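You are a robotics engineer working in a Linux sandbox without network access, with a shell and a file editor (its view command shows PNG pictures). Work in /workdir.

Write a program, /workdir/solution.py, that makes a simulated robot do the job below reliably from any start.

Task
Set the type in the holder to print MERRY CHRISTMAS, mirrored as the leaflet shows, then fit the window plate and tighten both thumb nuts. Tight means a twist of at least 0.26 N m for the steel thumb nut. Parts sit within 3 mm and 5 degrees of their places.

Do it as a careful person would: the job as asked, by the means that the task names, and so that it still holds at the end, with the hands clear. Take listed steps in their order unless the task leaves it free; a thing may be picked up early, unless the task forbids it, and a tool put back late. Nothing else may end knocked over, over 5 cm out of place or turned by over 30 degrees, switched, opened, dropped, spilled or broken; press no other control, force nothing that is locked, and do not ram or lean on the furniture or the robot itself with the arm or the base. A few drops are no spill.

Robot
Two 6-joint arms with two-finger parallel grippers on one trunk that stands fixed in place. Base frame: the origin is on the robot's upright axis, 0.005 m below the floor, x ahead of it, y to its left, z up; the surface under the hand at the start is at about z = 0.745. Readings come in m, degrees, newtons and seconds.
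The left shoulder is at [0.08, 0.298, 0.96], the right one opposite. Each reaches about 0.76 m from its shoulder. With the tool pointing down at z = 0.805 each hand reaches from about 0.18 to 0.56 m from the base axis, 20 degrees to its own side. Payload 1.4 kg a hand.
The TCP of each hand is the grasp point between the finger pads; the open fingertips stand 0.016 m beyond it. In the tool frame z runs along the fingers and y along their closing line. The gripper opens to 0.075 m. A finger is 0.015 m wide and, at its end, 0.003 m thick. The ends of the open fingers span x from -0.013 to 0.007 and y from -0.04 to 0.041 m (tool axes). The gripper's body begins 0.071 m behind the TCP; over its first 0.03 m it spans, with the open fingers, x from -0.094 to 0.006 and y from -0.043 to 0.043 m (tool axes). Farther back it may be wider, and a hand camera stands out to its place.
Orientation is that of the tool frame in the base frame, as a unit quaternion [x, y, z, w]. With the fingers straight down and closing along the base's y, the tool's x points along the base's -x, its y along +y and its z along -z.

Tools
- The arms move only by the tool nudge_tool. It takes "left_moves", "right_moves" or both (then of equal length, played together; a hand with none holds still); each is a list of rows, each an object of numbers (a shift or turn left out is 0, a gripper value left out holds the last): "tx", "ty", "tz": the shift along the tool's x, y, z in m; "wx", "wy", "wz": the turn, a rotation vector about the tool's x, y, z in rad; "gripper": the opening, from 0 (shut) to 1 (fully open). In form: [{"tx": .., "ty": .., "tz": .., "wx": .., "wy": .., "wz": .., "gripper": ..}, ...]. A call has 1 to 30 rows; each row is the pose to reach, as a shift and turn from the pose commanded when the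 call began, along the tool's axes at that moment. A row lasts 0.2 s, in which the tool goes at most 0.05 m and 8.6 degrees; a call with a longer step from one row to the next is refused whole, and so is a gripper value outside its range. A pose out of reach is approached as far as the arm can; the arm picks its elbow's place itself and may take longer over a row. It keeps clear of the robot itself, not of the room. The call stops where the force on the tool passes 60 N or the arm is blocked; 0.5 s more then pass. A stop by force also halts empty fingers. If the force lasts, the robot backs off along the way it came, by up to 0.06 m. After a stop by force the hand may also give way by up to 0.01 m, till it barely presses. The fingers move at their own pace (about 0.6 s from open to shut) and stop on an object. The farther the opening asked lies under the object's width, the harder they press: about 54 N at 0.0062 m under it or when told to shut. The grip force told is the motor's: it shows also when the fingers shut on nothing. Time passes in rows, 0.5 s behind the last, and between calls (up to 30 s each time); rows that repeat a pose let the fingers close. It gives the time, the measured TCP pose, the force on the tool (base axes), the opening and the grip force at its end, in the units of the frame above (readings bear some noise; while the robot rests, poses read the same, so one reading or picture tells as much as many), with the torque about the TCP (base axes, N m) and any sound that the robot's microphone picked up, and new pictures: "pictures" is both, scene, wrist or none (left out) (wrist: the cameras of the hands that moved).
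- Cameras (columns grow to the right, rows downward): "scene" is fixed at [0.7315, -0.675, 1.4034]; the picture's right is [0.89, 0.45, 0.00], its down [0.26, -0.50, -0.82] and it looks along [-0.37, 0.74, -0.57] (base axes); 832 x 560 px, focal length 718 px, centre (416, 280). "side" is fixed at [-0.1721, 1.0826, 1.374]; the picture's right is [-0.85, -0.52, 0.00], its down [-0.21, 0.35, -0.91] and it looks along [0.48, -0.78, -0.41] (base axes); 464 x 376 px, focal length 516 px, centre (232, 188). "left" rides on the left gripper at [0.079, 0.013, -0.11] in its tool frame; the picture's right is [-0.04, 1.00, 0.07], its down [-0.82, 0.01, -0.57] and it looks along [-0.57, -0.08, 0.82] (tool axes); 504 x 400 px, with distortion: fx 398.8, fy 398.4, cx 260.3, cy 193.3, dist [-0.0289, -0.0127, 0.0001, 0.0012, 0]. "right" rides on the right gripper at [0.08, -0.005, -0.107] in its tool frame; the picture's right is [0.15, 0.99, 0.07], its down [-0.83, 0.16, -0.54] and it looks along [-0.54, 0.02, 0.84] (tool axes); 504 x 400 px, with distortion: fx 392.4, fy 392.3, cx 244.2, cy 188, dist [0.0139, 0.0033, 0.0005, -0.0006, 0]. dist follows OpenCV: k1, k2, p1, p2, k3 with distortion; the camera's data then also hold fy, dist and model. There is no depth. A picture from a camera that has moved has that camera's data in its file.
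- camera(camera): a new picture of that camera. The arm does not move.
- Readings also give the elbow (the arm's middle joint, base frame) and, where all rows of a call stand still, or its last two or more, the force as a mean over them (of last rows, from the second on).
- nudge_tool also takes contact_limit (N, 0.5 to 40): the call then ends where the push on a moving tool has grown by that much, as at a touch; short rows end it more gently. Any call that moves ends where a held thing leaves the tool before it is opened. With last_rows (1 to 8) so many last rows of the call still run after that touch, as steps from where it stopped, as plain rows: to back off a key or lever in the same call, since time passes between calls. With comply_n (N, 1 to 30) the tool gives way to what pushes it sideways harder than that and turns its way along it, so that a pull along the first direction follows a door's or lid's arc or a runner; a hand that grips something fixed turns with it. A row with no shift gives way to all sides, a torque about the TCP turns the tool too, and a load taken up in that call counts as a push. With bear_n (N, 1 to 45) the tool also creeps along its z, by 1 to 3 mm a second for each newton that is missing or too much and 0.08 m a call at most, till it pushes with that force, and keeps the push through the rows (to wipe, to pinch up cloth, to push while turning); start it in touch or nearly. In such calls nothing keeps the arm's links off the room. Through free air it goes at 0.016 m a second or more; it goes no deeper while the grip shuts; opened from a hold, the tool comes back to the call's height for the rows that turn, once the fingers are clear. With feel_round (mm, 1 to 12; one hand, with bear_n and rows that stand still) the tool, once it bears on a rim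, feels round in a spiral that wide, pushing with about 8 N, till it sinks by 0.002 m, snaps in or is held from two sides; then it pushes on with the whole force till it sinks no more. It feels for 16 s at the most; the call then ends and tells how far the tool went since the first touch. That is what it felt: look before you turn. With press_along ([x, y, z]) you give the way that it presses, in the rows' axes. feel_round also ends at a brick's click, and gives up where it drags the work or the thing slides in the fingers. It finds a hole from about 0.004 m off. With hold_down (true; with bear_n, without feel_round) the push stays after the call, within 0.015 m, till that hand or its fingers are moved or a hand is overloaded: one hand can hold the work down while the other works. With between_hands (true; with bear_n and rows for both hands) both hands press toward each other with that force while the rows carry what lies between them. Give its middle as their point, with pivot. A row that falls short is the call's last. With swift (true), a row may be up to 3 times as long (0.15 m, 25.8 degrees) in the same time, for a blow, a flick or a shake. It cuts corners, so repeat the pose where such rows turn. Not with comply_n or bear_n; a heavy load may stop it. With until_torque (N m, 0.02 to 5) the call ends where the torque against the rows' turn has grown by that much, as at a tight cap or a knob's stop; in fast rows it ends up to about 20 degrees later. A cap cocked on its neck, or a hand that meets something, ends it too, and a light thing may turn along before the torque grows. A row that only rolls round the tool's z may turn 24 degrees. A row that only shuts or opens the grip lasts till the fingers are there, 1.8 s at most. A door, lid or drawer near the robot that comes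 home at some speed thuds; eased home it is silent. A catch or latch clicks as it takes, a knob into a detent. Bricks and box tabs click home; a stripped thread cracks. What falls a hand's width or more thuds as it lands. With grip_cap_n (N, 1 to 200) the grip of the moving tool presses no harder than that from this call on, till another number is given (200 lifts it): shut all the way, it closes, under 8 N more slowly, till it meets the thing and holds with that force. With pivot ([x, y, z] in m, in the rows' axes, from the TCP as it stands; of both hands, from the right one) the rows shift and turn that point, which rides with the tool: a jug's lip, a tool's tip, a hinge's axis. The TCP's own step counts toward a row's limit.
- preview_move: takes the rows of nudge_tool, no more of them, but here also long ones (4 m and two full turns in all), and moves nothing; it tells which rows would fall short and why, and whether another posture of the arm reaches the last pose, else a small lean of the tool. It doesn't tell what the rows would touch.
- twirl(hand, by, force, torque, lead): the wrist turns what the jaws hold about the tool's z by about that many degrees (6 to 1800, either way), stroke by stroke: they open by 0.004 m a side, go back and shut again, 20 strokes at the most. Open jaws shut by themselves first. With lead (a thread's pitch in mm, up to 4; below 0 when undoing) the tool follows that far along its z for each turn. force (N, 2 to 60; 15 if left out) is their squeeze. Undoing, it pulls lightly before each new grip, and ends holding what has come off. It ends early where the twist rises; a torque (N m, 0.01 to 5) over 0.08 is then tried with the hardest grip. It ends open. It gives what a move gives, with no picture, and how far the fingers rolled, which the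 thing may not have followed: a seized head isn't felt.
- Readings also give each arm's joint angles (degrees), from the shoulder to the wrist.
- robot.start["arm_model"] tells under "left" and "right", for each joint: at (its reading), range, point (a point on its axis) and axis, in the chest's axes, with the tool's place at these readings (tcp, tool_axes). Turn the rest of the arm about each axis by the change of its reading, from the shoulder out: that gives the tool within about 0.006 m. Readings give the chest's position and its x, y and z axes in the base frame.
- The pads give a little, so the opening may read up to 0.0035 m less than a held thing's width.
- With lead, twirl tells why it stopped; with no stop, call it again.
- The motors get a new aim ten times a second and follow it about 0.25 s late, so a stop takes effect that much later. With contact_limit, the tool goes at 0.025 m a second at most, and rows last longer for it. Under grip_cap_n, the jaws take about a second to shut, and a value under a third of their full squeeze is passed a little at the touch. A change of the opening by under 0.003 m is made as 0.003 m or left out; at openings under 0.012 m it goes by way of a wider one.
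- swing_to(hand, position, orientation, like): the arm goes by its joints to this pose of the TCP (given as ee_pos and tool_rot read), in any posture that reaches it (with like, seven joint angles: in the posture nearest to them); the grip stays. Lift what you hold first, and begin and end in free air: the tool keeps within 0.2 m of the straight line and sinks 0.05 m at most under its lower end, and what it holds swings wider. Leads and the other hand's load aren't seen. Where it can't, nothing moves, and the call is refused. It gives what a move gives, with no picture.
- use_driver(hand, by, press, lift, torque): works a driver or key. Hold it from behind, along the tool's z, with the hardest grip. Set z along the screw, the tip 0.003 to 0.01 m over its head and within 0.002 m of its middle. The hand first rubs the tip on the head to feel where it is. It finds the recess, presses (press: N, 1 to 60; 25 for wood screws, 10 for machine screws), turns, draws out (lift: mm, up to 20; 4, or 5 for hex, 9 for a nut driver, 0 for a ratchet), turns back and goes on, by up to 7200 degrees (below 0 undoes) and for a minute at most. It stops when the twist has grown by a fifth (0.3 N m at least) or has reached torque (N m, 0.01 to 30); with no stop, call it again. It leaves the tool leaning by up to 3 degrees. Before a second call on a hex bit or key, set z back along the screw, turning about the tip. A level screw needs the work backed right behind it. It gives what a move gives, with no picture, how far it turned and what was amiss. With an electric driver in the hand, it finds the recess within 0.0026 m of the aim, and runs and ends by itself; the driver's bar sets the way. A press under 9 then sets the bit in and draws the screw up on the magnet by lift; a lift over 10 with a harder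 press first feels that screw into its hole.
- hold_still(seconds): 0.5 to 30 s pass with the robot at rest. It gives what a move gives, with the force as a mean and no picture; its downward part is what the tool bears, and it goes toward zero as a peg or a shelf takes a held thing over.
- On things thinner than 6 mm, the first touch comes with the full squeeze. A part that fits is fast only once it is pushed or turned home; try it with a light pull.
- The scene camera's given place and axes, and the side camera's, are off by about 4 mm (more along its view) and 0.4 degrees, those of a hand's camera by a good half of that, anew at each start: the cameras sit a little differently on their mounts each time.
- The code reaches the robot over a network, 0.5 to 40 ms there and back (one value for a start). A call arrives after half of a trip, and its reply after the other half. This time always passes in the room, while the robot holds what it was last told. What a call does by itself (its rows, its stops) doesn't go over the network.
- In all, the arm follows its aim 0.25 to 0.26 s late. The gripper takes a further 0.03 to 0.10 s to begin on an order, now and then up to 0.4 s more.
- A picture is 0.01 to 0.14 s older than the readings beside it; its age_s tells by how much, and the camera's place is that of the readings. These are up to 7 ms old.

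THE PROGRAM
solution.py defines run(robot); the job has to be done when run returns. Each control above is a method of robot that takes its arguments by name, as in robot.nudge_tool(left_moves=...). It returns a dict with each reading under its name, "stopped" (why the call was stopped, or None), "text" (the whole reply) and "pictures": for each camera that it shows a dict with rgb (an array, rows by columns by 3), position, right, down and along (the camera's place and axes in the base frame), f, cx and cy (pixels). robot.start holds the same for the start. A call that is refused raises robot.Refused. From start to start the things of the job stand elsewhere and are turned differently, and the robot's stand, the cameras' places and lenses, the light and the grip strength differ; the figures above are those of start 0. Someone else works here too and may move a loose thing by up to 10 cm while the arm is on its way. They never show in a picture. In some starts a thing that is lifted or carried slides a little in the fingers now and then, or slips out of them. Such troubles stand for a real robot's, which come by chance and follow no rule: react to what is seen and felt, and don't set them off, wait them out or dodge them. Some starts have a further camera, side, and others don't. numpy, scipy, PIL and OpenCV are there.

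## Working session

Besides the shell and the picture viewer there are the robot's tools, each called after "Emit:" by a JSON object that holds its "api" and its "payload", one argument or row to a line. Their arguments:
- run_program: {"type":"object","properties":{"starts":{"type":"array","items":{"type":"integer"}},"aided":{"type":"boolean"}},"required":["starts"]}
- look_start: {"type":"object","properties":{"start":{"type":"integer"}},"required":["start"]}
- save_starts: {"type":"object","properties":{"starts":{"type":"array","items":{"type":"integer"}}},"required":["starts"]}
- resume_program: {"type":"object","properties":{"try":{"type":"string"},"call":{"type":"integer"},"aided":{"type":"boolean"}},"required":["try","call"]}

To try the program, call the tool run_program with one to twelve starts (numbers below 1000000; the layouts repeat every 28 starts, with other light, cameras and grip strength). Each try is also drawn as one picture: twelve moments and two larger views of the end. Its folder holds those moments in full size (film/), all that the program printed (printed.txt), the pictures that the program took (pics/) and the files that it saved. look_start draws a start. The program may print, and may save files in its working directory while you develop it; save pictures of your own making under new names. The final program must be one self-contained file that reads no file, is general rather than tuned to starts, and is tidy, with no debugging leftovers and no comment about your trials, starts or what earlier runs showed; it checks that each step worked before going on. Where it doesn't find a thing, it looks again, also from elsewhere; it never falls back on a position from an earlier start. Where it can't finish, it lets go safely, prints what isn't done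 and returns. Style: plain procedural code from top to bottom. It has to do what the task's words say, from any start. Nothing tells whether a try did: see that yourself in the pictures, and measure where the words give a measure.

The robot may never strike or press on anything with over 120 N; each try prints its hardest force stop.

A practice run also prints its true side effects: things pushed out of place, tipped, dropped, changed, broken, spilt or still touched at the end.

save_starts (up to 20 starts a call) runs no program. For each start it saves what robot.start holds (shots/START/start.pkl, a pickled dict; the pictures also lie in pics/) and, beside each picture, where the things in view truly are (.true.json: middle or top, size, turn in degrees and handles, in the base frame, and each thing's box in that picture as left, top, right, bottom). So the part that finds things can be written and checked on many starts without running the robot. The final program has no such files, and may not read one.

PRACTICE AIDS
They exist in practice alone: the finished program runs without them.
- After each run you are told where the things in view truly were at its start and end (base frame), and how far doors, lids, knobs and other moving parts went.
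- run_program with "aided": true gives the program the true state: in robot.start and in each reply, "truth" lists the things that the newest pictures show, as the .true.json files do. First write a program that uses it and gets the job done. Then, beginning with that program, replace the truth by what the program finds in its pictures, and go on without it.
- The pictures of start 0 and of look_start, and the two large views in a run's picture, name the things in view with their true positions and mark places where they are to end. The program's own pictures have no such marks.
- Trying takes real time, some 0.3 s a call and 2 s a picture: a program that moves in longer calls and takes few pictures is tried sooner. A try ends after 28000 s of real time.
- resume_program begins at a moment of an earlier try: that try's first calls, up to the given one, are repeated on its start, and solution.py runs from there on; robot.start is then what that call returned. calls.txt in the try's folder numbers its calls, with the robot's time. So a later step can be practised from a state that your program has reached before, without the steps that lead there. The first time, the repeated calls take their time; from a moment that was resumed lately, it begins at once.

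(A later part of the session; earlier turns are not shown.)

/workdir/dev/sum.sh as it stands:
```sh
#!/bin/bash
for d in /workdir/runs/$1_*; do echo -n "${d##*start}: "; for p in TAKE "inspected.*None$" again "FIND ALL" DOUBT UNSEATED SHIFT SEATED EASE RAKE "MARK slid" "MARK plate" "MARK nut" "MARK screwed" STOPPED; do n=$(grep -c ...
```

Emit:
{"api": "run_program", "payload": {
  "starts": [87,94,96,98,101,103,106,109,110,111],
  "aided": true
}}

```text
start 87: the program ran to its end; ended at 564 s after 295 calls; force stops 0; side effects: none; picture: runs/045_start87/film.png
truly, at the start (base frame, m): wooden type holder middle [0.517, 0.015, 0.775], turned -79.0 degrees; snowflake type block middle [0.331, 0.006, 0.763], turned 150.0 degrees; letter m type block middle [0.291, -0.235, 0.763], turned 101.0 degrees; letter e type block middle [0.475, -0.31, 0.771], turned -9.0 degrees; letter r type block middle [0.338, -0.142, 0.763], turned 36.0 degrees; letter r type block middle [0.279, -0.161, 0.763], turned -44.0 degrees; letter y type block middle [0.316, -0.076, 0.763], turned 131.0 degrees; snowflake type block middle [0.478, 0.24, 0.771], turned 172.0 degrees; letter c type block middle [0.416, 0.003, 0.771], turned 31.0 degrees; letter h type block middle [0.306, 0.084, 0.763], turned -167.0 degrees; letter r type block middle [0.414, 0.271, 0.771], turned 32.0 degrees; letter i type block middle [0.411, 0.312, 0.771], turned 93.0 degrees; letter s type block middle [0.405, 0.044, 0.771], turned 176.0 degrees; letter t type block middle [0.629, 0.231, 0.771], turned -18.0 degrees; letter m type block middle [0.359, 0.182, 0.771], turned 102.0 degrees; letter a type block middle [0.661, -0.253, 0.771], turned 14.0 degrees
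truly, at the end (base frame, m): wooden type holder middle [0.432, -0.001, 0.775], turned -80.0 degrees; snowflake type block middle [0.331, 0.006, 0.763], turned 150.0 degrees; letter m type block middle [0.291, -0.235, 0.763], turned 101.0 degrees; letter e type block middle [0.475, -0.31, 0.771], turned -9.0 degrees; letter r type block middle [0.338, -0.142, 0.763], turned 36.0 degrees; letter r type block middle [0.279, -0.161, 0.763], turned -44.0 degrees; letter y type block middle [0.316, -0.076, 0.763], turned 131.0 degrees; snowflake type block middle [0.478, 0.24, 0.771], turned 172.0 degrees; letter c type block middle [0.4, 0.4, 0.763], turned 24.0 degrees; letter h type block middle [0.306, 0.084, 0.763], turned -167.0 degrees; letter r type block middle [0.414, 0.271, 0.771], turned 32.0 degrees; letter i type block middle [0.411, 0.312, 0.771], turned 93.0 degrees; letter s type block middle [0.365, -0.281, 0.763], turned -180.0 degrees; letter t type block middle [0.629, 0.231, 0.771], turned -18.0 degrees; letter m type block middle [0.359, 0.182, 0.771], turned 102.0 degrees; letter a type block middle [0.661, -0.253, 0.771], turned 14.0 degrees
Done: finding the parts
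~~~~~~~~~^^^^^^^^^^^^^^^^^^^
  File "solution.py", line 2114, in set_block
    look_closely((world["holder"]["pose"] @ slot_seat(slot))[:3, 3] + 0.012 * UP)
                                                                      ~~~~~~^~~~
TypeError: can't multiply sequence by non-int of type 'float'

real 481 cpu 27 MB 250

start 94: the program ran to its end; ended at 2521 s after 1332 calls; force stops 0; side effects: none; picture: runs/045_start94/film.png
truly, at the start (base frame, m): wooden type holder middle [0.496, 0.056, 0.761], turned -66.0 degrees; snowflake type block middle [0.357, 0.175, 0.749], turned 120.0 degrees; letter m type block middle [0.402, -0.095, 0.749], turned 2.0 degrees; letter e type block middle [0.575, -0.215, 0.756], turned -4.0 degrees; letter r type block middle [0.409, 0.05, 0.756], turned 33.0 degrees; letter r type block middle [0.493, -0.174, 0.756], turned -151.0 degrees; letter y type block middle [0.356, -0.272, 0.749], turned 11.0 degrees; snowflake type block middle [0.282, 0.15, 0.749], turned 18.0 degrees; letter c type block middle [0.398, 0.275, 0.756], turned 171.0 degrees; letter h type block middle [0.556, -0.11, 0.756], turned 85.0 degrees; letter r type block middle [0.299, 0.043, 0.749], turned -49.0 degrees; letter i type block middle [0.376, -0.037, 0.749], turned 40.0 degrees; letter s type block middle [0.253, 0.202, 0.749], turned -125.0 degrees; letter t type block middle [0.363, 0.02, 0.749], turned -170.0 degrees; letter m type block middle [0.618, 0.344, 0.756], turned -62.0 degrees; letter a type block middle [0.473, -0.252, 0.756], turned -117.0 degrees
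truly, at the end (base frame, m): wooden type holder middle [0.331, -0.006, 0.753], turned -81.0 degrees; snowflake type block middle [0.361, -0.057, 0.762], turned 99.0 degrees; letter m type block middle [0.358, -0.039, 0.762], turned -81.0 degrees; letter e type block middle [0.355, -0.022, 0.762], turned -81.0 degrees; letter r type block middle [0.315, -0.047, 0.762], turned -81.0 degrees; letter r type block middle [0.353, -0.001, 0.762], turned -81.0 degrees; letter y type block middle [0.347, 0.035, 0.762], turned -81.0 degrees; snowflake type block middle [0.344, 0.052, 0.762], turned -81.0 degrees; letter c type block middle [0.321, -0.082, 0.762], turned -81.0 degrees; letter h type block middle [0.318, -0.064, 0.762], turned -81.0 degrees; letter r type block middle [0.35, 0.017, 0.762], turned -81.0 degrees; letter i type block middle [0.312, -0.029, 0.762], turned -81.0 degrees; letter s type block middle [0.309, -0.01, 0.762], turned -81.0 degrees; letter t type block middle [0.306, 0.011, 0.762], turned -81.0 degrees; letter m type block middle [0.303, 0.029, 0.762], turned -81.0 degrees; letter a type block middle [0.3, 0.046, 0.762], turned -81.0 degrees
Done: finding the parts
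Done: setting the type
Done: fitting the plate
Done: tightening the thumb nuts
[[0.6, 0.67], [0.61, 0.66]]
undo left 0.94 0.88 0.85 0.76 w26 dz0.7
undo right 0.91 0.88 0.75 0.65 w26 dz-0.1
real 3452 cpu 56 MB 260

start 96: the program ran to its end; ended at 2505 s after 1260 calls; force stops 0; side effects: none; picture: runs/045_start96/film.png
truly, at the start (base frame, m): wooden type holder middle [0.497, -0.027, 0.772], turned -84.0 degrees; snowflake type block middle [0.346, 0.232, 0.76], turned 25.0 degrees; letter m type block middle [0.226, -0.195, 0.76], turned 175.0 degrees; letter e type block middle [0.486, 0.282, 0.768], turned -42.0 degrees; letter r type block middle [0.347, -0.046, 0.76], turned -70.0 degrees; letter r type block middle [0.304, -0.115, 0.76], turned 112.0 degrees; letter y type block middle [0.309, -0.206, 0.76], turned -34.0 degrees; snowflake type block middle [0.435, 0.25, 0.76], turned 7.0 degrees; letter c type block middle [0.427, -0.021, 0.768], turned 167.0 degrees; letter h type block middle [0.547, 0.225, 0.768], turned 178.0 degrees; letter r type block middle [0.728, 0.084, 0.768], turned 113.0 degrees; letter i type block middle [0.39, -0.157, 0.768], turned -116.0 degrees; letter s type block middle [0.629, 0.197, 0.768], turned -3.0 degrees; letter t type block middle [0.56, -0.199, 0.768], turned 158.0 degrees; letter m type block middle [0.385, 0.014, 0.76], turned -118.0 degrees; letter a type block middle [0.481, -0.379, 0.76], turned 30.0 degrees
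truly, at the end (base frame, m): wooden type holder middle [0.345, 0.003, 0.765], turned -103.0 degrees; snowflake type block middle [0.377, 0.049, 0.773], turned -104.0 degrees; letter m type block middle [0.333, 0.043, 0.773], turned -103.0 degrees; letter e type block middle [0.361, -0.019, 0.773], turned -102.0 degrees; letter r type block middle [0.365, -0.002, 0.773], turned -103.0 degrees; letter r type block middle [0.369, 0.016, 0.773], turned -103.0 degrees; letter y type block middle [0.373, 0.033, 0.773], turned -104.0 degrees; snowflake type block middle [0.353, -0.052, 0.773], turned -103.0 degrees; letter c type block middle [0.309, -0.059, 0.773], turned -103.0 degrees; letter h type block middle [0.313, -0.043, 0.773], turned -103.0 degrees; letter r type block middle [0.316, -0.027, 0.773], turned -103.0 degrees; letter i type block middle [0.32, -0.01, 0.773], turned 77.0 degrees; letter s type block middle [0.325, 0.009, 0.773], turned -103.0 degrees; letter t type block middle [0.329, 0.026, 0.773], turned -103.0 degrees; letter m type block middle [0.357, -0.036, 0.773], turned -103.0 degrees; letter a type block middle [0.337, 0.059, 0.773], turned -103.0 degrees
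Done: finding the parts
Done: setting the type
Done: fitting the plate
Done: tightening the thumb nuts
[[0.64, 0.68], [0.59, 0.66]]
undo left 0.83 0.78 0.97 1.03 w24 dz-0.0
undo right 0.78 0.74 0.63 0.57 w24 dz0.1
real 3413 cpu 52 MB 272

start 98: the program ran to its end; ended at 2549 s after 1358 calls; force stops 0; side effects: none; picture: runs/045_start98/film.png
truly, at the start (base frame, m): wooden type holder middle [0.506, 0.086, 0.76], turned -90.0 degrees; snowflake type block middle [0.37, 0.353, 0.755], turned 28.0 degrees; letter m type block middle [0.448, -0.258, 0.741], turned -53.0 degrees; letter e type block middle [0.408, 0.281, 0.755], turned 122.0 degrees; letter r type block middle [0.391, 0.434, 0.748], turned 156.0 degrees; letter r type block middle [0.309, 0.222, 0.748], turned -150.0 degrees; letter y type block middle [0.321, -0.073, 0.748], turned 71.0 degrees; snowflake type block middle [0.518, 0.352, 0.755], turned 19.0 degrees; letter c type block middle [0.476, -0.159, 0.755], turned 25.0 degrees; letter h type block middle [0.508, 0.269, 0.755], turned -82.0 degrees; letter r type block middle [0.427, 0.111, 0.755], turned 173.0 degrees; letter i type block middle [0.376, 0.072, 0.755], turned -119.0 degrees; letter s type block middle [0.406, -0.054, 0.755], turned -48.0 degrees; letter t type block middle [0.395, 0.188, 0.755], turned 44.0 degrees; letter m type block middle [0.243, 0.219, 0.748], turned -110.0 degrees; letter a type block middle [0.627, -0.182, 0.755], turned 136.0 degrees
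truly, at the end (base frame, m): wooden type holder middle [0.432, 0.003, 0.76], turned -85.0 degrees; snowflake type block middle [0.45, 0.06, 0.769], turned -85.0 degrees; letter m type block middle [0.407, 0.037, 0.769], turned -85.0 degrees; letter e type block middle [0.456, -0.014, 0.769], turned -85.0 degrees; letter r type block middle [0.453, 0.023, 0.769], turned -85.0 degrees; letter r type block middle [0.454, 0.004, 0.769], turned -85.0 degrees; letter y type block middle [0.451, 0.042, 0.769], turned -85.0 degrees; snowflake type block middle [0.459, -0.05, 0.769], turned -85.0 degrees; letter c type block middle [0.416, -0.073, 0.769], turned -85.0 degrees; letter h type block middle [0.415, -0.055, 0.769], turned -85.0 degrees; letter r type block middle [0.413, -0.037, 0.769], turned -85.0 degrees; letter i type block middle [0.412, -0.018, 0.769], turned 95.0 degrees; letter s type block middle [0.403, 0.074, 0.769], turned -85.0 degrees; letter t type block middle [0.409, 0.019, 0.769], turned -85.0 degrees; letter m type block middle [0.458, -0.032, 0.769], turned -85.0 degrees; letter a type block middle [0.405, 0.056, 0.769], turned -85.0 degrees
Done: finding the parts
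Done: setting the type
Done: fitting the plate
Done: tightening the thumb nuts
[[0.59, 0.65], [0.6, 0.73]]
undo left 0.70 0.83 0.90 0.94 w27 dz0.5
undo right 0.65 0.82 0.90 0.89 w26 dz-0.1
real 3955 cpu 57 MB 273

start 101: the program ran to its end; ended at 2623 s after 1403 calls; force stops 0; side effects: none; picture: runs/045_start101/film.png
truly, at the start (base frame, m): wooden type holder middle [0.588, -0.067, 0.773], turned -81.0 degrees; snowflake type block middle [0.37, 0.039, 0.761], turned -13.0 degrees; letter m type block middle [0.39, -0.078, 0.761], turned 65.0 degrees; letter e type block middle [0.489, -0.134, 0.768], turned 34.0 degrees; letter r type block middle [0.255, 0.17, 0.761], turned -57.0 degrees; letter r type block middle [0.68, 0.149, 0.768], turned 23.0 degrees; letter y type block middle [0.44, -0.047, 0.763], turned -91.0 degrees; snowflake type block middle [0.413, 0.283, 0.761], turned -138.0 degrees; letter c type block middle [0.504, -0.17, 0.768], turned 110.0 degrees; letter h type block middle [0.457, 0.158, 0.768], turned -25.0 degrees; letter r type block middle [0.557, -0.233, 0.768], turned 162.0 degrees; letter i type block middle [0.478, -0.207, 0.768], turned -80.0 degrees; letter s type block middle [0.431, 0.014, 0.761], turned -145.0 degrees; letter t type block middle [0.413, -0.231, 0.761], turned 45.0 degrees; letter m type block middle [0.519, 0.25, 0.768], turned 95.0 degrees; letter a type block middle [0.488, 0.007, 0.768], turned 144.0 degrees
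truly, at the end (base frame, m): wooden type holder middle [0.381, -0.001, 0.765], turned -89.0 degrees; snowflake type block middle [0.401, 0.051, 0.773], turned 91.0 degrees; letter m type block middle [0.36, 0.034, 0.773], turned -88.0 degrees; letter e type block middle [0.402, -0.019, 0.773], turned -89.0 degrees; letter r type block middle [0.361, -0.037, 0.773], turned -89.0 degrees; letter r type block middle [0.402, 0.0, 0.773], turned -89.0 degrees; letter y type block middle [0.401, 0.035, 0.773], turned -89.0 degrees; snowflake type block middle [0.403, -0.052, 0.773], turned 91.0 degrees; letter c type block middle [0.362, -0.071, 0.773], turned -89.0 degrees; letter h type block middle [0.361, -0.054, 0.773], turned -89.0 degrees; letter r type block middle [0.402, 0.018, 0.773], turned -89.0 degrees; letter i type block middle [0.361, -0.019, 0.773], turned -89.0 degrees; letter s type block middle [0.359, 0.068, 0.773], turned -89.0 degrees; letter t type block middle [0.36, 0.017, 0.773], turned -90.0 degrees; letter m type block middle [0.402, -0.036, 0.773], turned -89.0 degrees; letter a type block middle [0.36, 0.051, 0.773], turned -89.0 degrees
Done: finding the parts
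Done: setting the type
Done: fitting the plate
Done: tightening the thumb nuts
[[0.6, 0.68], [0.62, 0.64]]
undo left 0.02 0.10 0.08 0.10 w0 dz0.1
undo right 0.89 0.98 1.02 1.05 w25 dz0.0
real 3482 cpu 61 MB 268

start 103: the program ran to its end; ended at 2811 s after 1466 calls; force stops 0; side effects: none; picture: runs/045_start103/film.png
truly, at the start (base frame, m): wooden type holder middle [0.511, 0.008, 0.762], turned -79.0 degrees; snowflake type block middle [0.444, -0.042, 0.758], turned -5.0 degrees; letter m type block middle [0.468, -0.318, 0.753], turned 20.0 degrees; letter e type block middle [0.591, -0.146, 0.758], turned 136.0 degrees; letter r type block middle [0.299, 0.08, 0.75], turned -52.0 degrees; letter r type block middle [0.382, -0.103, 0.75], turned 8.0 degrees; letter y type block middle [0.328, -0.196, 0.75], turned -136.0 degrees; snowflake type block middle [0.363, 0.027, 0.75], turned 86.0 degrees; letter c type block middle [0.401, 0.137, 0.758], turned 93.0 degrees; letter h type block middle [0.375, 0.226, 0.758], turned -51.0 degrees; letter r type block middle [0.23, 0.146, 0.75], turned -70.0 degrees; letter i type block middle [0.28, -0.191, 0.75], turned 140.0 degrees; letter s type block middle [0.376, -0.061, 0.75], turned 92.0 degrees; letter t type block middle [0.413, -0.343, 0.75], turned -13.0 degrees; letter m type block middle [0.536, -0.278, 0.758], turned -92.0 degrees; letter a type block middle [0.452, 0.254, 0.758], turned 47.0 degrees
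truly, at the end (base frame, m): wooden type holder middle [0.425, 0.004, 0.762], turned -92.0 degrees; snowflake type block middle [0.443, -0.047, 0.77], turned -92.0 degrees; letter m type block middle [0.443, -0.031, 0.77], turned -92.0 degrees; letter e type block middle [0.444, -0.014, 0.77], turned -92.0 degrees; letter r type block middle [0.403, -0.029, 0.77], turned -92.0 degrees; letter r type block middle [0.445, 0.019, 0.77], turned -92.0 degrees; letter y type block middle [0.446, 0.035, 0.77], turned -92.0 degrees; snowflake type block middle [0.447, 0.052, 0.77], turned 88.0 degrees; letter c type block middle [0.402, -0.062, 0.77], turned -92.0 degrees; letter h type block middle [0.403, -0.046, 0.77], turned -92.0 degrees; letter r type block middle [0.445, 0.002, 0.77], turned -92.0 degrees; letter i type block middle [0.404, -0.013, 0.77], turned 87.0 degrees; letter s type block middle [0.408, 0.071, 0.77], turned -93.0 degrees; letter t type block middle [0.406, 0.022, 0.77], turned -92.0 degrees; letter m type block middle [0.406, 0.038, 0.77], turned -92.0 degrees; letter a type block middle [0.407, 0.054, 0.77], turned -93.0 degrees
Done: finding the parts
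Done: setting the type
Done: fitting the plate
Done: tightening the thumb nuts
[[0.6, 0.66], [0.59, 0.5, 0.6]]
undo left 0.85 0.97 0.95 0.86 w24 dz-0.6
undo right 0.99 0.97 0.99 0.94 w23 dz-0.3
real 4137 cpu 63 MB 240

start 106: the program ran to its end; ended at 2540 s after 1415 calls; force stops 0; side effects: none; picture: runs/045_start106/film.png
truly, at the start (base frame, m): wooden type holder middle [0.565, -0.162, 0.758], turned -88.0 degrees; snowflake type block middle [0.639, -0.336, 0.754], turned -158.0 degrees; letter m type block middle [0.433, -0.102, 0.746], turned -45.0 degrees; letter e type block middle [0.536, -0.435, 0.754], turned 69.0 degrees; letter r type block middle [0.351, 0.155, 0.746], turned 50.0 degrees; letter r type block middle [0.567, 0.032, 0.754], turned 37.0 degrees; letter y type block middle [0.365, -0.439, 0.746], turned 82.0 degrees; snowflake type block middle [0.394, -0.093, 0.746], turned -9.0 degrees; letter c type block middle [0.665, 0.225, 0.746], turned -150.0 degrees; letter h type block middle [0.353, -0.086, 0.746], turned -162.0 degrees; letter r type block middle [0.416, 0.159, 0.746], turned -164.0 degrees; letter i type block middle [0.37, -0.282, 0.746], turned 142.0 degrees; letter s type block middle [0.345, -0.022, 0.746], turned 136.0 degrees; letter t type block middle [0.418, -0.328, 0.746], turned -20.0 degrees; letter m type block middle [0.425, -0.032, 0.746], turned -63.0 degrees; letter a type block middle [0.482, -0.186, 0.754], turned 174.0 degrees
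truly, at the end (base frame, m): wooden type holder middle [0.38, 0.004, 0.75], turned -94.0 degrees; snowflake type block middle [0.405, 0.056, 0.759], turned -94.0 degrees; letter m type block middle [0.361, 0.042, 0.759], turned -94.0 degrees; letter e type block middle [0.4, -0.016, 0.759], turned -94.0 degrees; letter r type block middle [0.402, 0.022, 0.759], turned -94.0 degrees; letter r type block middle [0.357, -0.03, 0.759], turned -94.0 degrees; letter y type block middle [0.404, 0.039, 0.759], turned -94.0 degrees; snowflake type block middle [0.397, -0.05, 0.759], turned 86.0 degrees; letter c type block middle [0.354, -0.065, 0.759], turned -94.0 degrees; letter h type block middle [0.355, -0.048, 0.759], turned -94.0 degrees; letter r type block middle [0.401, 0.003, 0.759], turned -95.0 degrees; letter i type block middle [0.358, -0.011, 0.759], turned -94.0 degrees; letter s type block middle [0.364, 0.076, 0.759], turned -94.0 degrees; letter t type block middle [0.36, 0.025, 0.759], turned -94.0 degrees; letter m type block middle [0.399, -0.033, 0.759], turned -94.0 degrees; letter a type block middle [0.363, 0.059, 0.759], turned -94.0 degrees
Done: finding the parts
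Done: setting the type
Done: fitting the plate
Not done: tightening the thumb nuts (not every part could be found and reached)
real 1997 cpu 63 MB 326

start 109: the program ran to its end; ended at 2741 s after 1418 calls; force stops 0; side effects: none; picture: runs/045_start109/film.png
truly, at the start (base frame, m): wooden type holder middle [0.467, -0.178, 0.775], turned -85.0 degrees; snowflake type block middle [0.631, 0.061, 0.771], turned 137.0 degrees; letter m type block middle [0.248, -0.256, 0.764], turned -37.0 degrees; letter e type block middle [0.634, -0.024, 0.771], turned -131.0 degrees; letter r type block middle [0.45, 0.186, 0.764], turned 157.0 degrees; letter r type block middle [0.316, -0.239, 0.764], turned 62.0 degrees; letter y type block middle [0.194, -0.414, 0.764], turned 32.0 degrees; snowflake type block middle [0.377, 0.098, 0.76], turned -88.0 degrees; letter c type block middle [0.403, -0.006, 0.771], turned 19.0 degrees; letter h type block middle [0.547, -0.419, 0.771], turned -103.0 degrees; letter r type block middle [0.378, 0.189, 0.764], turned 82.0 degrees; letter i type block middle [0.343, -0.172, 0.764], turned -128.0 degrees; letter s type block middle [0.334, -0.069, 0.764], turned 111.0 degrees; letter t type block middle [0.336, -0.289, 0.764], turned 175.0 degrees; letter m type block middle [0.362, -0.044, 0.758], turned -56.0 degrees; letter a type block middle [0.364, -0.467, 0.771], turned -73.0 degrees
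truly, at the end (base frame, m): wooden type holder middle [0.447, -0.001, 0.775], turned -95.0 degrees; snowflake type block middle [0.471, 0.048, 0.784], turned 85.0 degrees; letter m type block middle [0.429, 0.035, 0.784], turned -95.0 degrees; letter e type block middle [0.465, -0.021, 0.784], turned -95.0 degrees; letter r type block middle [0.467, -0.004, 0.784], turned -95.0 degrees; letter r type block middle [0.468, 0.014, 0.784], turned -95.0 degrees; letter y type block middle [0.47, 0.031, 0.784], turned -95.0 degrees; snowflake type block middle [0.462, -0.054, 0.784], turned -95.0 degrees; letter c type block middle [0.421, -0.067, 0.784], turned -95.0 degrees; letter h type block middle [0.422, -0.05, 0.784], turned -95.0 degrees; letter r type block middle [0.423, -0.034, 0.784], turned -95.0 degrees; letter i type block middle [0.425, -0.018, 0.784], turned -95.0 degrees; letter s type block middle [0.432, 0.068, 0.784], turned -95.0 degrees; letter t type block middle [0.428, 0.018, 0.784], turned -95.0 degrees; letter m type block middle [0.464, -0.037, 0.784], turned -95.0 degrees; letter a type block middle [0.431, 0.051, 0.784], turned -95.0 degrees
Done: finding the parts
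Done: setting the type
Done: fitting the plate
Done: tightening the thumb nuts
[[0.61, 0.67], [0.13, 0.56, 0.62, 0.65]]
undo left 1.08 1.00 1.01 1.00 w24 dz0.8
undo right 1.00 1.01 0.96 0.86 w24 dz0.0
real 3785 cpu 65 MB 245

start 110: the program ran to its end; ended at 2937 s after 1494 calls; force stops 0; side effects: none; picture: runs/045_start110/film.png
truly, at the start (base frame, m): wooden type holder middle [0.516, -0.025, 0.774], turned -117.0 degrees; snowflake type block middle [0.445, 0.286, 0.762], turned 133.0 degrees; letter m type block middle [0.323, -0.344, 0.762], turned 55.0 degrees; letter e type block middle [0.674, 0.28, 0.77], turned -117.0 degrees; letter r type block middle [0.349, -0.006, 0.762], turned 11.0 degrees; letter r type block middle [0.61, -0.209, 0.77], turned 69.0 degrees; letter y type block middle [0.375, -0.292, 0.77], turned 151.0 degrees; snowflake type block middle [0.415, 0.181, 0.757], turned 149.0 degrees; letter c type block middle [0.403, -0.03, 0.77], turned -30.0 degrees; letter h type block middle [0.301, -0.1, 0.762], turned 146.0 degrees; letter r type block middle [0.386, -0.111, 0.77], turned -8.0 degrees; letter i type block middle [0.698, 0.124, 0.77], turned -138.0 degrees; letter s type block middle [0.347, 0.216, 0.762], turned 10.0 degrees; letter t type block middle [0.437, 0.062, 0.77], turned -45.0 degrees; letter m type block middle [0.291, 0.182, 0.762], turned -114.0 degrees; letter a type block middle [0.443, -0.16, 0.77], turned -110.0 degrees
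truly, at the end (base frame, m): wooden type holder middle [0.322, 0.018, 0.766], turned -104.0 degrees; snowflake type block middle [0.329, -0.034, 0.774], turned 77.0 degrees; letter m type block middle [0.311, 0.055, 0.774], turned -103.0 degrees; letter e type block middle [0.337, -0.003, 0.774], turned -103.0 degrees; letter r type block middle [0.344, 0.03, 0.774], turned -104.0 degrees; letter r type block middle [0.341, 0.014, 0.774], turned -104.0 degrees; letter y type block middle [0.348, 0.045, 0.774], turned -104.0 degrees; snowflake type block middle [0.352, 0.061, 0.774], turned 76.0 degrees; letter c type block middle [0.288, -0.04, 0.774], turned -104.0 degrees; letter h type block middle [0.291, -0.025, 0.774], turned -104.0 degrees; letter r type block middle [0.295, -0.009, 0.774], turned -104.0 degrees; letter i type block middle [0.299, 0.007, 0.774], turned -104.0 degrees; letter s type block middle [0.318, 0.085, 0.774], turned -104.0 degrees; letter t type block middle [0.307, 0.039, 0.774], turned -103.0 degrees; letter m type block middle [0.333, -0.018, 0.774], turned -103.0 degrees; letter a type block middle [0.314, 0.07, 0.774], turned -103.0 degrees
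Done: finding the parts
Done: setting the type
Done: fitting the plate
Done: tightening the thumb nuts
[[0.09, 0.6, 0.73], [0.56, 0.53, 0.48, 0.55]]
undo left 0.55 0.52 0.41 0.43 w23 dz-0.2
undo right 0.40 0.47 0.50 0.49 w22 dz-0.4
real 4135 cpu 64 MB 256

start 111: the program ran to its end; ended at 3159 s after 1618 calls; force stops 0; side effects: none; picture: runs/045_start111/film.png
truly, at the start (base frame, m): wooden type holder middle [0.495, 0.003, 0.759], turned -93.0 degrees; snowflake type block middle [0.297, 0.107, 0.747], turned 123.0 degrees; letter m type block middle [0.398, 0.048, 0.754], turned 64.0 degrees; letter e type block middle [0.392, -0.296, 0.754], turned -88.0 degrees; letter r type block middle [0.403, -0.243, 0.754], turned 104.0 degrees; letter r type block middle [0.307, 0.049, 0.747], turned 19.0 degrees; letter y type block middle [0.317, -0.116, 0.747], turned -63.0 degrees; snowflake type block middle [0.422, 0.014, 0.754], turned 102.0 degrees; letter c type block middle [0.402, 0.187, 0.754], turned 114.0 degrees; letter h type block middle [0.562, -0.3, 0.754], turned -171.0 degrees; letter r type block middle [0.251, 0.037, 0.747], turned -28.0 degrees; letter i type block middle [0.211, -0.083, 0.747], turned -152.0 degrees; letter s type block middle [0.469, 0.178, 0.754], turned 139.0 degrees; letter t type block middle [0.592, 0.316, 0.754], turned 89.0 degrees; letter m type block middle [0.576, 0.158, 0.754], turned 88.0 degrees; letter a type block middle [0.403, 0.102, 0.754], turned -96.0 degrees
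truly, at the end (base frame, m): wooden type holder middle [0.414, 0.003, 0.759], turned -90.0 degrees; snowflake type block middle [0.436, -0.052, 0.768], turned 90.0 degrees; letter m type block middle [0.436, -0.034, 0.768], turned -90.0 degrees; letter e type block middle [0.436, -0.017, 0.768], turned -90.0 degrees; letter r type block middle [0.436, 0.022, 0.768], turned -91.0 degrees; letter r type block middle [0.392, -0.035, 0.768], turned -90.0 degrees; letter y type block middle [0.435, 0.04, 0.768], turned -90.0 degrees; snowflake type block middle [0.436, 0.058, 0.768], turned -90.0 degrees; letter c type block middle [0.392, -0.071, 0.768], turned -90.0 degrees; letter h type block middle [0.392, -0.053, 0.768], turned -90.0 degrees; letter r type block middle [0.435, 0.003, 0.768], turned -90.0 degrees; letter i type block middle [0.392, -0.017, 0.768], turned -90.0 degrees; letter s type block middle [0.391, 0.076, 0.768], turned -90.0 degrees; letter t type block middle [0.392, 0.021, 0.768], turned -90.0 degrees; letter m type block middle [0.392, 0.04, 0.768], turned -90.0 degrees; letter a type block middle [0.391, 0.058, 0.768], turned -90.0 degrees
Done: finding the parts
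Done: setting the type
Done: fitting the plate
Done: tightening the thumb nuts
[[0.62, 0.66], [0.6, 0.63]]
undo left 0.99 0.92 0.92 0.89 w26 dz0.5
undo right 1.10 1.08 1.03 0.97 w26 dz-0.1
real 4185 cpu 75 MB 356
```

```bash
cd /workdir; bash dev/sum.sh 045; echo; sed -n '/MARK end/,$p' runs/045_start101/dbg.txt | grep -v steer | cut -c1-130; echo; sed -n '/MARK fitting the plate/,$p' runs/045_start106/dbg.txt | grep -v steer | cut -c1-150 | head -70; echo; tail -32 runs/045_start87/dbg.txt | grep -v "^ " | grep -v steer | cut -c1-150
```

```text
101: TAKE=33 none=6 again=2 SHIFT=5 SEATED=17 slid=1 plate=1 nut=2 screwed=1 
103: TAKE=32 none=6 again=1 DOUBT=8 SHIFT=4 SEATED=17 slid=1 plate=1 nut=2 screwed=1 STOPPED=1 
106: TAKE=35 none=14 again=2 ALL=5 DOUBT=4 SHIFT=2 SEATED=16 slid=1 plate=1 nut=2 STOPPED=1 
109: TAKE=34 none=5 again=2 SHIFT=2 SEATED=17 slid=1 plate=1 nut=2 screwed=1 
110: TAKE=34 none=9 again=3 SHIFT=3 SEATED=16 slid=1 plate=1 nut=2 screwed=1 
111: TAKE=34 none=11 again=3 ALL=2 SHIFT=4 SEATED=19 slid=1 plate=1 nut=2 screwed=1 STOPPED=1 
87: TAKE=3 none=5 SEATED=3 slid=1 
94: TAKE=34 none=8 SHIFT=1 SEATED=16 slid=1 plate=1 nut=2 screwed=1 
96: TAKE=30 none=6 DOUBT=4 SHIFT=2 SEATED=16 slid=1 plate=1 nut=2 screwed=1 
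98: TAKE=34 again=2 SHIFT=2 SEATED=16 slid=1 plate=1 nut=2 screwed=1 

[1318] MARK end
[1320] sight 0.676 [-0.81 -1.05  0.04 -0.61 -0.32 -3.77]
[1322]   confirm holder 0.65 [-2.75  0.06 -0.71  0.18  0.42 -0.34]
[1323] SAID nudge_tool {'right hand out of reach, approached as far as the arm can': 'row 5 (row 5: the arm would meet the other a
[1325] SAID nudge_tool {'right hand out of reach, approached as far as the arm can': 'row 1 (row 1: the arm would meet the other a
[1327] SAID nudge_tool {'right hand out of reach, approached as far as the arm can': 'row 1 (row 1: the arm would meet the other a
[1329] SAID nudge_tool {'right hand out of reach, approached as far as the arm can': 'row 1 (row 1: the arm would meet the other a
[1331] SAID nudge_tool {'right hand out of reach, approached as far as the arm can': 'row 1 (row 1: the arm would meet the other a
[1333] SAID nudge_tool {'right hand out of reach, approached as far as the arm can': 'row 1 (row 1: the arm would meet the other a
[1334] SAID nudge_tool {'left hand out of reach, approached as far as the arm can': 'row 1 (row 1: the arm would meet the other ar
[1335]   confirm holder 0.681 [ 1.62 -2.41 -0.57 -0.24 -0.2   0.16]
[1337] SAID nudge_tool {'left hand out of reach, approached as far as the arm can': 'row 1 (row 1: the arm would meet the other ar
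[1344]   standing left [11.75 -7.65 14.92]
[1366]   confirm holder 0.638 [-0.32  2.62  0.59  0.55 -0.14  0.65]
[1373]   confirm holder 0.668 [-0.71  2.95 -0.25  0.16  0.12 -0.5 ]
[1380]   standing right [-2.62 -2.3  -0.88]

[925] MARK fitting the plate
[925] TAKE nut None [646.14  56.84 754.28] left 0.546 to [440. 380. 740.] lean 40
[928]   confirm nut 0.823 [ 0.19  1.38 -0.49  0.01 -0.   -0.  ]
[932]   before closing [-22.67  72.67 -43.   -69.78   2.31   2.6 ] (np.float64(0.7043605074555435), array([-1.16, -3.66,  0.48]))
[933]   gripped 25.2 26
[936]   held 0.619 [ 3.92  1.21  0.03 -0.01  0.04  0.01]
[940]   confirm nut 0.702 [ 2.63  1.49  3.61 -0.    0.06 -0.  ]
[940] MARK shunted
[940] TAKE nut None [442.64 381.49 749.85] left 0.00219 to [381.87 116.41 777.72] lean 0
[942]   confirm nut 0.536 [ 2.55 -1.17  1.13  0.   -0.    0.  ]
[945]   before closing [ 12.16  52.59  -8.55 -43.94  -0.72   1.4 ] False
[946]   gripped 25.2 26
[948] STOPPED stopped in row 8 (left hand): the held thing left the tool; the commanded pose is now the measured one
[948] SAID nudge_tool {'heard': 'thud', 'stopped in row 8 (left hand)': 'the held thing left the tool; the commanded pose is now the measured one'}
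[951] sight 0.681 [ 0.81 -1.23  0.33 -0.44 -0.08  0.12]
[951]   again
[958]    nut 0.0846
[958]   inspected [454.68 276.29 760.  ] None
[968]   busy [0.08]
[975]    nut 0.124
[975]   inspected [472.27 201.88 760.  ] None
[975] MARK nut
[975] TAKE nut None [ 739.52 -353.59  754.54] right 1.1 to [ 360. -460.  740.] lean 50
[979]   confirm nut 0.604 [ 0.11 -2.59  0.82  0.   -0.03  0.  ]
[986]   before closing [ -3.42  78.4  -48.6  -80.8   -4.4   -2.5 ] (np.float64(0.4475678431305066), array([0.24, 2.92, 0.64]))
[987]   gripped 25.2 26
[990]   held 0.717 [-0.94  1.58  0.    0.01  0.05 -0.01]
[994]   confirm nut 0.661 [ 0.62 -2.37  3.25 -0.    0.03 -0.  ]
[994] MARK shunted
[994] TAKE nut None [ 360.63 -462.37  749.49] right 0.00464 to [ 369.38 -114.3   777.82] lean 0
[996]   confirm nut 0.632 [ 0.84 -0.98  0.45  0.01  0.01  0.  ]
[998]   before closing [-25.58  42.28  12.91 -55.38  -2.89  10.1 ] False
[999]   gripped 25.2 26
[1002]   held 0.609 [-0.41  0.61  0.1   0.    0.04  0.  ]
[1002]   confirm holder 0.697 [-0.59 -0.79 -0.28 -0.04  0.29 -0.24]
[1004]   sinks [-0.32  1.32  9.97]
[1007]   held 0.461 [-2.56 -1.1   0.03 -0.    0.02  0.  ]
[1007]   confirm holder 0.649 [-1.15  1.76  0.    0.   -0.    0.14]
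[1010]   sinks [-0.51  0.01  1.05]
[1015] sight 0.677 [ 0.62  2.24 -0.21  0.45 -0.3  -0.44]
[1015] MARK nut
[1015] FIND ALL AGAIN
[1098]   busy [0.17 0.08]
[1106]    nut 0.16
[1106]   inspected [ 424. -472.  760.] None
[1106]   inspected [ 848. -384.  760.] []
[1106] FIND ALL AGAIN
[1189]   busy [0.16 0.07 0.07]
[1197]    nut 0.148
[1197]   inspected [ 420. -476.  760.] None
[1203]    nut 0.17
[1203]   inspected [ 728. -496.  760.] None
[1211]    nut 0.139
[1211]   inspected [472. 200. 760.] None
[1211] FIND ALL AGAIN
[1295]   busy [0.18 0.09 0.07]
[1303]    nut 0.148
[1303]   inspected [ 424. -472.  760.] None
[1303]   inspected [ 848. -388.  760.] []
[1311]    nut 0.14
[1311]   inspected [472. 200. 760.] None
[1311] FIND ALL AGAIN
[1395]   busy [0.17 0.08 0.07]
[1403]    nut 0.151
[1403]   inspected [ 424. -472.  760.] None
[1403]   inspected [ 848. -388.  760.] []
[1411]    nut 0.127
[1411]   inspected [468. 200. 760.] None
[1411] FIND ALL AGAIN
[1415] MARK end

[281]   dipped [-4.48  0.79  7.79  8.87 -0.15  0.05]
[284]   down [ 3.45 -2.93  7.86  9.46 -0.83 -0.04]
[286]   confirm holder 0.49 [-0.23  0.22 -0.28  0.07 -0.04  0.1 ]
[286]   SEATED (1, 0) [ 2.79 -7.73  5.73 -0.93 -0.21 -0.26]
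[289]   held 0.518 [-0.53 -0.09  0.86  0.12  0.23  0.28]
[293]   confirm block 0.624 [-0.67  0.34 -0.16 -0.44  0.69  3.69]
[295] sight 0.725 [ 0.23  0.17 -0.2  -0.04 -0.25 -0.05]
[295]   type
[295] Traceback (most recent call last):
TypeError: can't multiply sequence by non-int of type 'float'
```

```bash
cd /workdir && cat src/h_survey.py
```

```text
# ---------------------------------------------------------------- surveying the table

def covering_poses(targets, distance, times):
    """Tool poses of each hand from which every target point is seen so many times."""
    options = []
    for hand in HANDS:
        arm = arms[hand]
        free = cv2.erode(past_fingers(hand, FULL_OPENING), np.ones((33, 33)))
        own = targets[targets[:, 1] * SIDE[hand] > -0.05]
        for aim in own[::1 + len(own) // 60]:
            for pose in viewpoints(hand, aim, [distance], np.arange(0, 31, 10) * DEG, np.arange(-90, 91, 45) * DEG)[0]:
                camera = pose @ arm["camera"]
                lines = camera[:3, 3] - targets
                shown = (sample(free, project(dict(arm["optics"], pose=camera), targets)) > 0.99) \
                    & (norm(lines, axis=1) < np.minimum(1.3 * distance, 1.6 * lines[:, 2]))
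                if pose[0, 3] < world["back"] - 0.13:
                    options.append((hand, pose, camera[:3, 3], shown))
    chosen, need = {hand: [] for hand in HANDS}, np.full(len(targets), times)
    while options:
        hand, pose, eye, shown = max(options, key=lambda option: (need[option[3]] ** 2).sum())
        if (need[shown] ** 2).sum() < 1 + len(targets) / 100:
            break
        chosen[hand].append(pose)
        need = np.maximum(need - shown, 0)
        options = [option for option in options if norm(option[2] - eye) > 0.05]
    return chosen


def tour(hand, poses):
    """Take a picture from each of the poses, the nearest first."""
    poses = list(poses)
    while poses:
        work_with(hand)
        poses.sort(key=lambda pose: -norm(offset(pose, tool(hand)) * np.repeat((3, 1), 3)))
        travel(hand, poses.pop(), FULL_OPENING)
        yield look(hand)


def close_views(points, count, hand=None):
    """Pictures of a place, or of several points, from near by: the first from above, the others from other sides."""
    points = np.atleast_2d(points)
    place = points.mean(0)
    hand = hand or ("left" if place[1] > 0 else "right")
    poses, _ = viewpoints(hand, place, (0.2, 0.24, 0.28), np.arange(-10, 41, 10) * DEG, np.arange(-150, 151, 15) * DEG)
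    poses = poses[leaflet_room(hand_places(hand, poses, FULL_OPENING)).min(1) > 0.02]
    if not len(poses):
        return []
    cameras, free = poses @ arms[hand]["camera"], cv2.erode(past_fingers(hand, FULL_OPENING), np.ones((21, 21)))
    shown = np.array([sample(free, project(dict(arms[hand]["optics"], pose=camera), points)).mean() for camera in cameras])
    lines = cameras[:, :3, 3] - place
    distance = norm(lines, axis=1)
    lines /= distance[:, None]
    quality = lines[:, 2] - 2 * distance + 2 * shown
    chosen = [quality.argmax()]
    while len(chosen) < count:
        apart = norm(lines[:, None] - lines[chosen], axis=2).min(1)
        chosen.append((quality + apart.clip(0, 0.6) + 3 * apart.clip(0, 0.2)).argmax())
    return list(tour(hand, poses[chosen]))


def things_of(kind):
    return [thing for thing in world["things"] if thing["kind"] == kind]


def seated_things():
    return [thing for thing in world["things"] if "seat" in thing]


def loose_things(kinds=("block", "nut")):
    return [thing for thing in world["things"] if thing["kind"] in kinds and "seat" not in thing]


def likeliest(kind):
    return sorted(loose_things([kind]), key=lambda thing: -thing["merit"])


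def forget(thing):
    world["things"] = [other for other in world["things"] if other is not thing]


def all_found(least=0.52):
    sure = [thing["kind"] for thing in world["things"] if "seat" in thing or thing.get("merit", 0) > least]
    return sure.count("block") >= len("".join(ROWS)) and sure.count("nut") >= 2


def look_closely(place):
    """Add the unknown block or nut at a place to the known things. Tells whether there is one."""
    views = close_views(place + CORNERS * 0.016, 3)
    thing = views and identify(views, place, 0.028)
    dbg("  inspected", place / MM, thing and (thing["kind"], thing["sign"], thing["merit"], middle_of(thing) / MM, np.arccos(thing["pose"][2, 2].clip(-1, 1)) / DEG))
    world["things"] += [thing] if thing else []
    return bool(thing)


def search(views, low, high):
    """Add the things between two corners to the known ones, looking closer where the views leave doubt."""
    for _ in range(2 if open_slots() else 0):
        for place in unexplained_places(views, low, high):
            block, sure = standing_block(best_views(views, place, 3), place, 0.016)
            world["things"] += [block] if sure else []
    places, tried = unexplained_places(views, low, high), []
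    while len(tried) < 14 and not all_found():
        places = [place for place in places if all(norm(place - other) > 0.016 for other in tried)]
        if not places:
            break
        tried.append(places[0])
        if look_closely(places[0]):
            places = unexplained_places(views, low, high)


def views_of_area(low, high):
    targets = level_grid(low, high, MAT_TOP + 0.01, 0.04).reshape(-1, 3)
    poses = covering_poses(targets, 0.31, 2)
    return [view for hand in HANDS[::-1] for view in tour(hand, poses[hand])]


def find_again(thing):
    """Look for a block, a nut or the plate that is not as expected: first where it should be, then round about."""
    place = middle_of(thing) * [1, 1, 0] + [0, 0, MAT_TOP + 0.012]
    reach = 0.12 + thing["shape"]["radius"]
    low, high = np.maximum(place[:2] - reach, (0.18, -0.6)), np.minimum(place[:2] + reach, (0.85, 0.6))
    if thing["kind"] == "plate":
        thing.update(find_plate(views_of_area(low, high)))
        return
    forget(thing)
    dbg("  again")
    if not look_closely(place):
        search(views_of_area(low, high), low, high)


def find_all_again():
    """Forget where the loose blocks and nuts are, and look over the whole table for them."""
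    dbg("FIND ALL AGAIN")
    world["searches"] += 1
    if world["searches"] > 4:
        raise Unfinished("not every part could be found and reached")
    for thing in loose_things():
        forget(thing)
    search(views_of_area((0.18, -0.56), (world["back"] + 0.03, 0.561)), (0.16, -0.6), (0.85, 0.6))


def survey():
    """Look over the whole table and note where everything lies."""
    world["back"] = world["holder"]["pose"][0, 3] + 0.19
    world["holder"] = thing_of("holder", world["holder"]["pose"])
    views = views_of_area((0.18, -0.52), (world["back"] + 0.03, 0.521))
    find_mat(views)
    world["plate"] = find_plate(views)
    world["things"] = [world["holder"], world["plate"], thing_of("battens", world["plate"]["pose"])]
    search(views, (0.16, -0.56), (0.85, 0.56))
    if not all_found(0):
        find_all_again()
```

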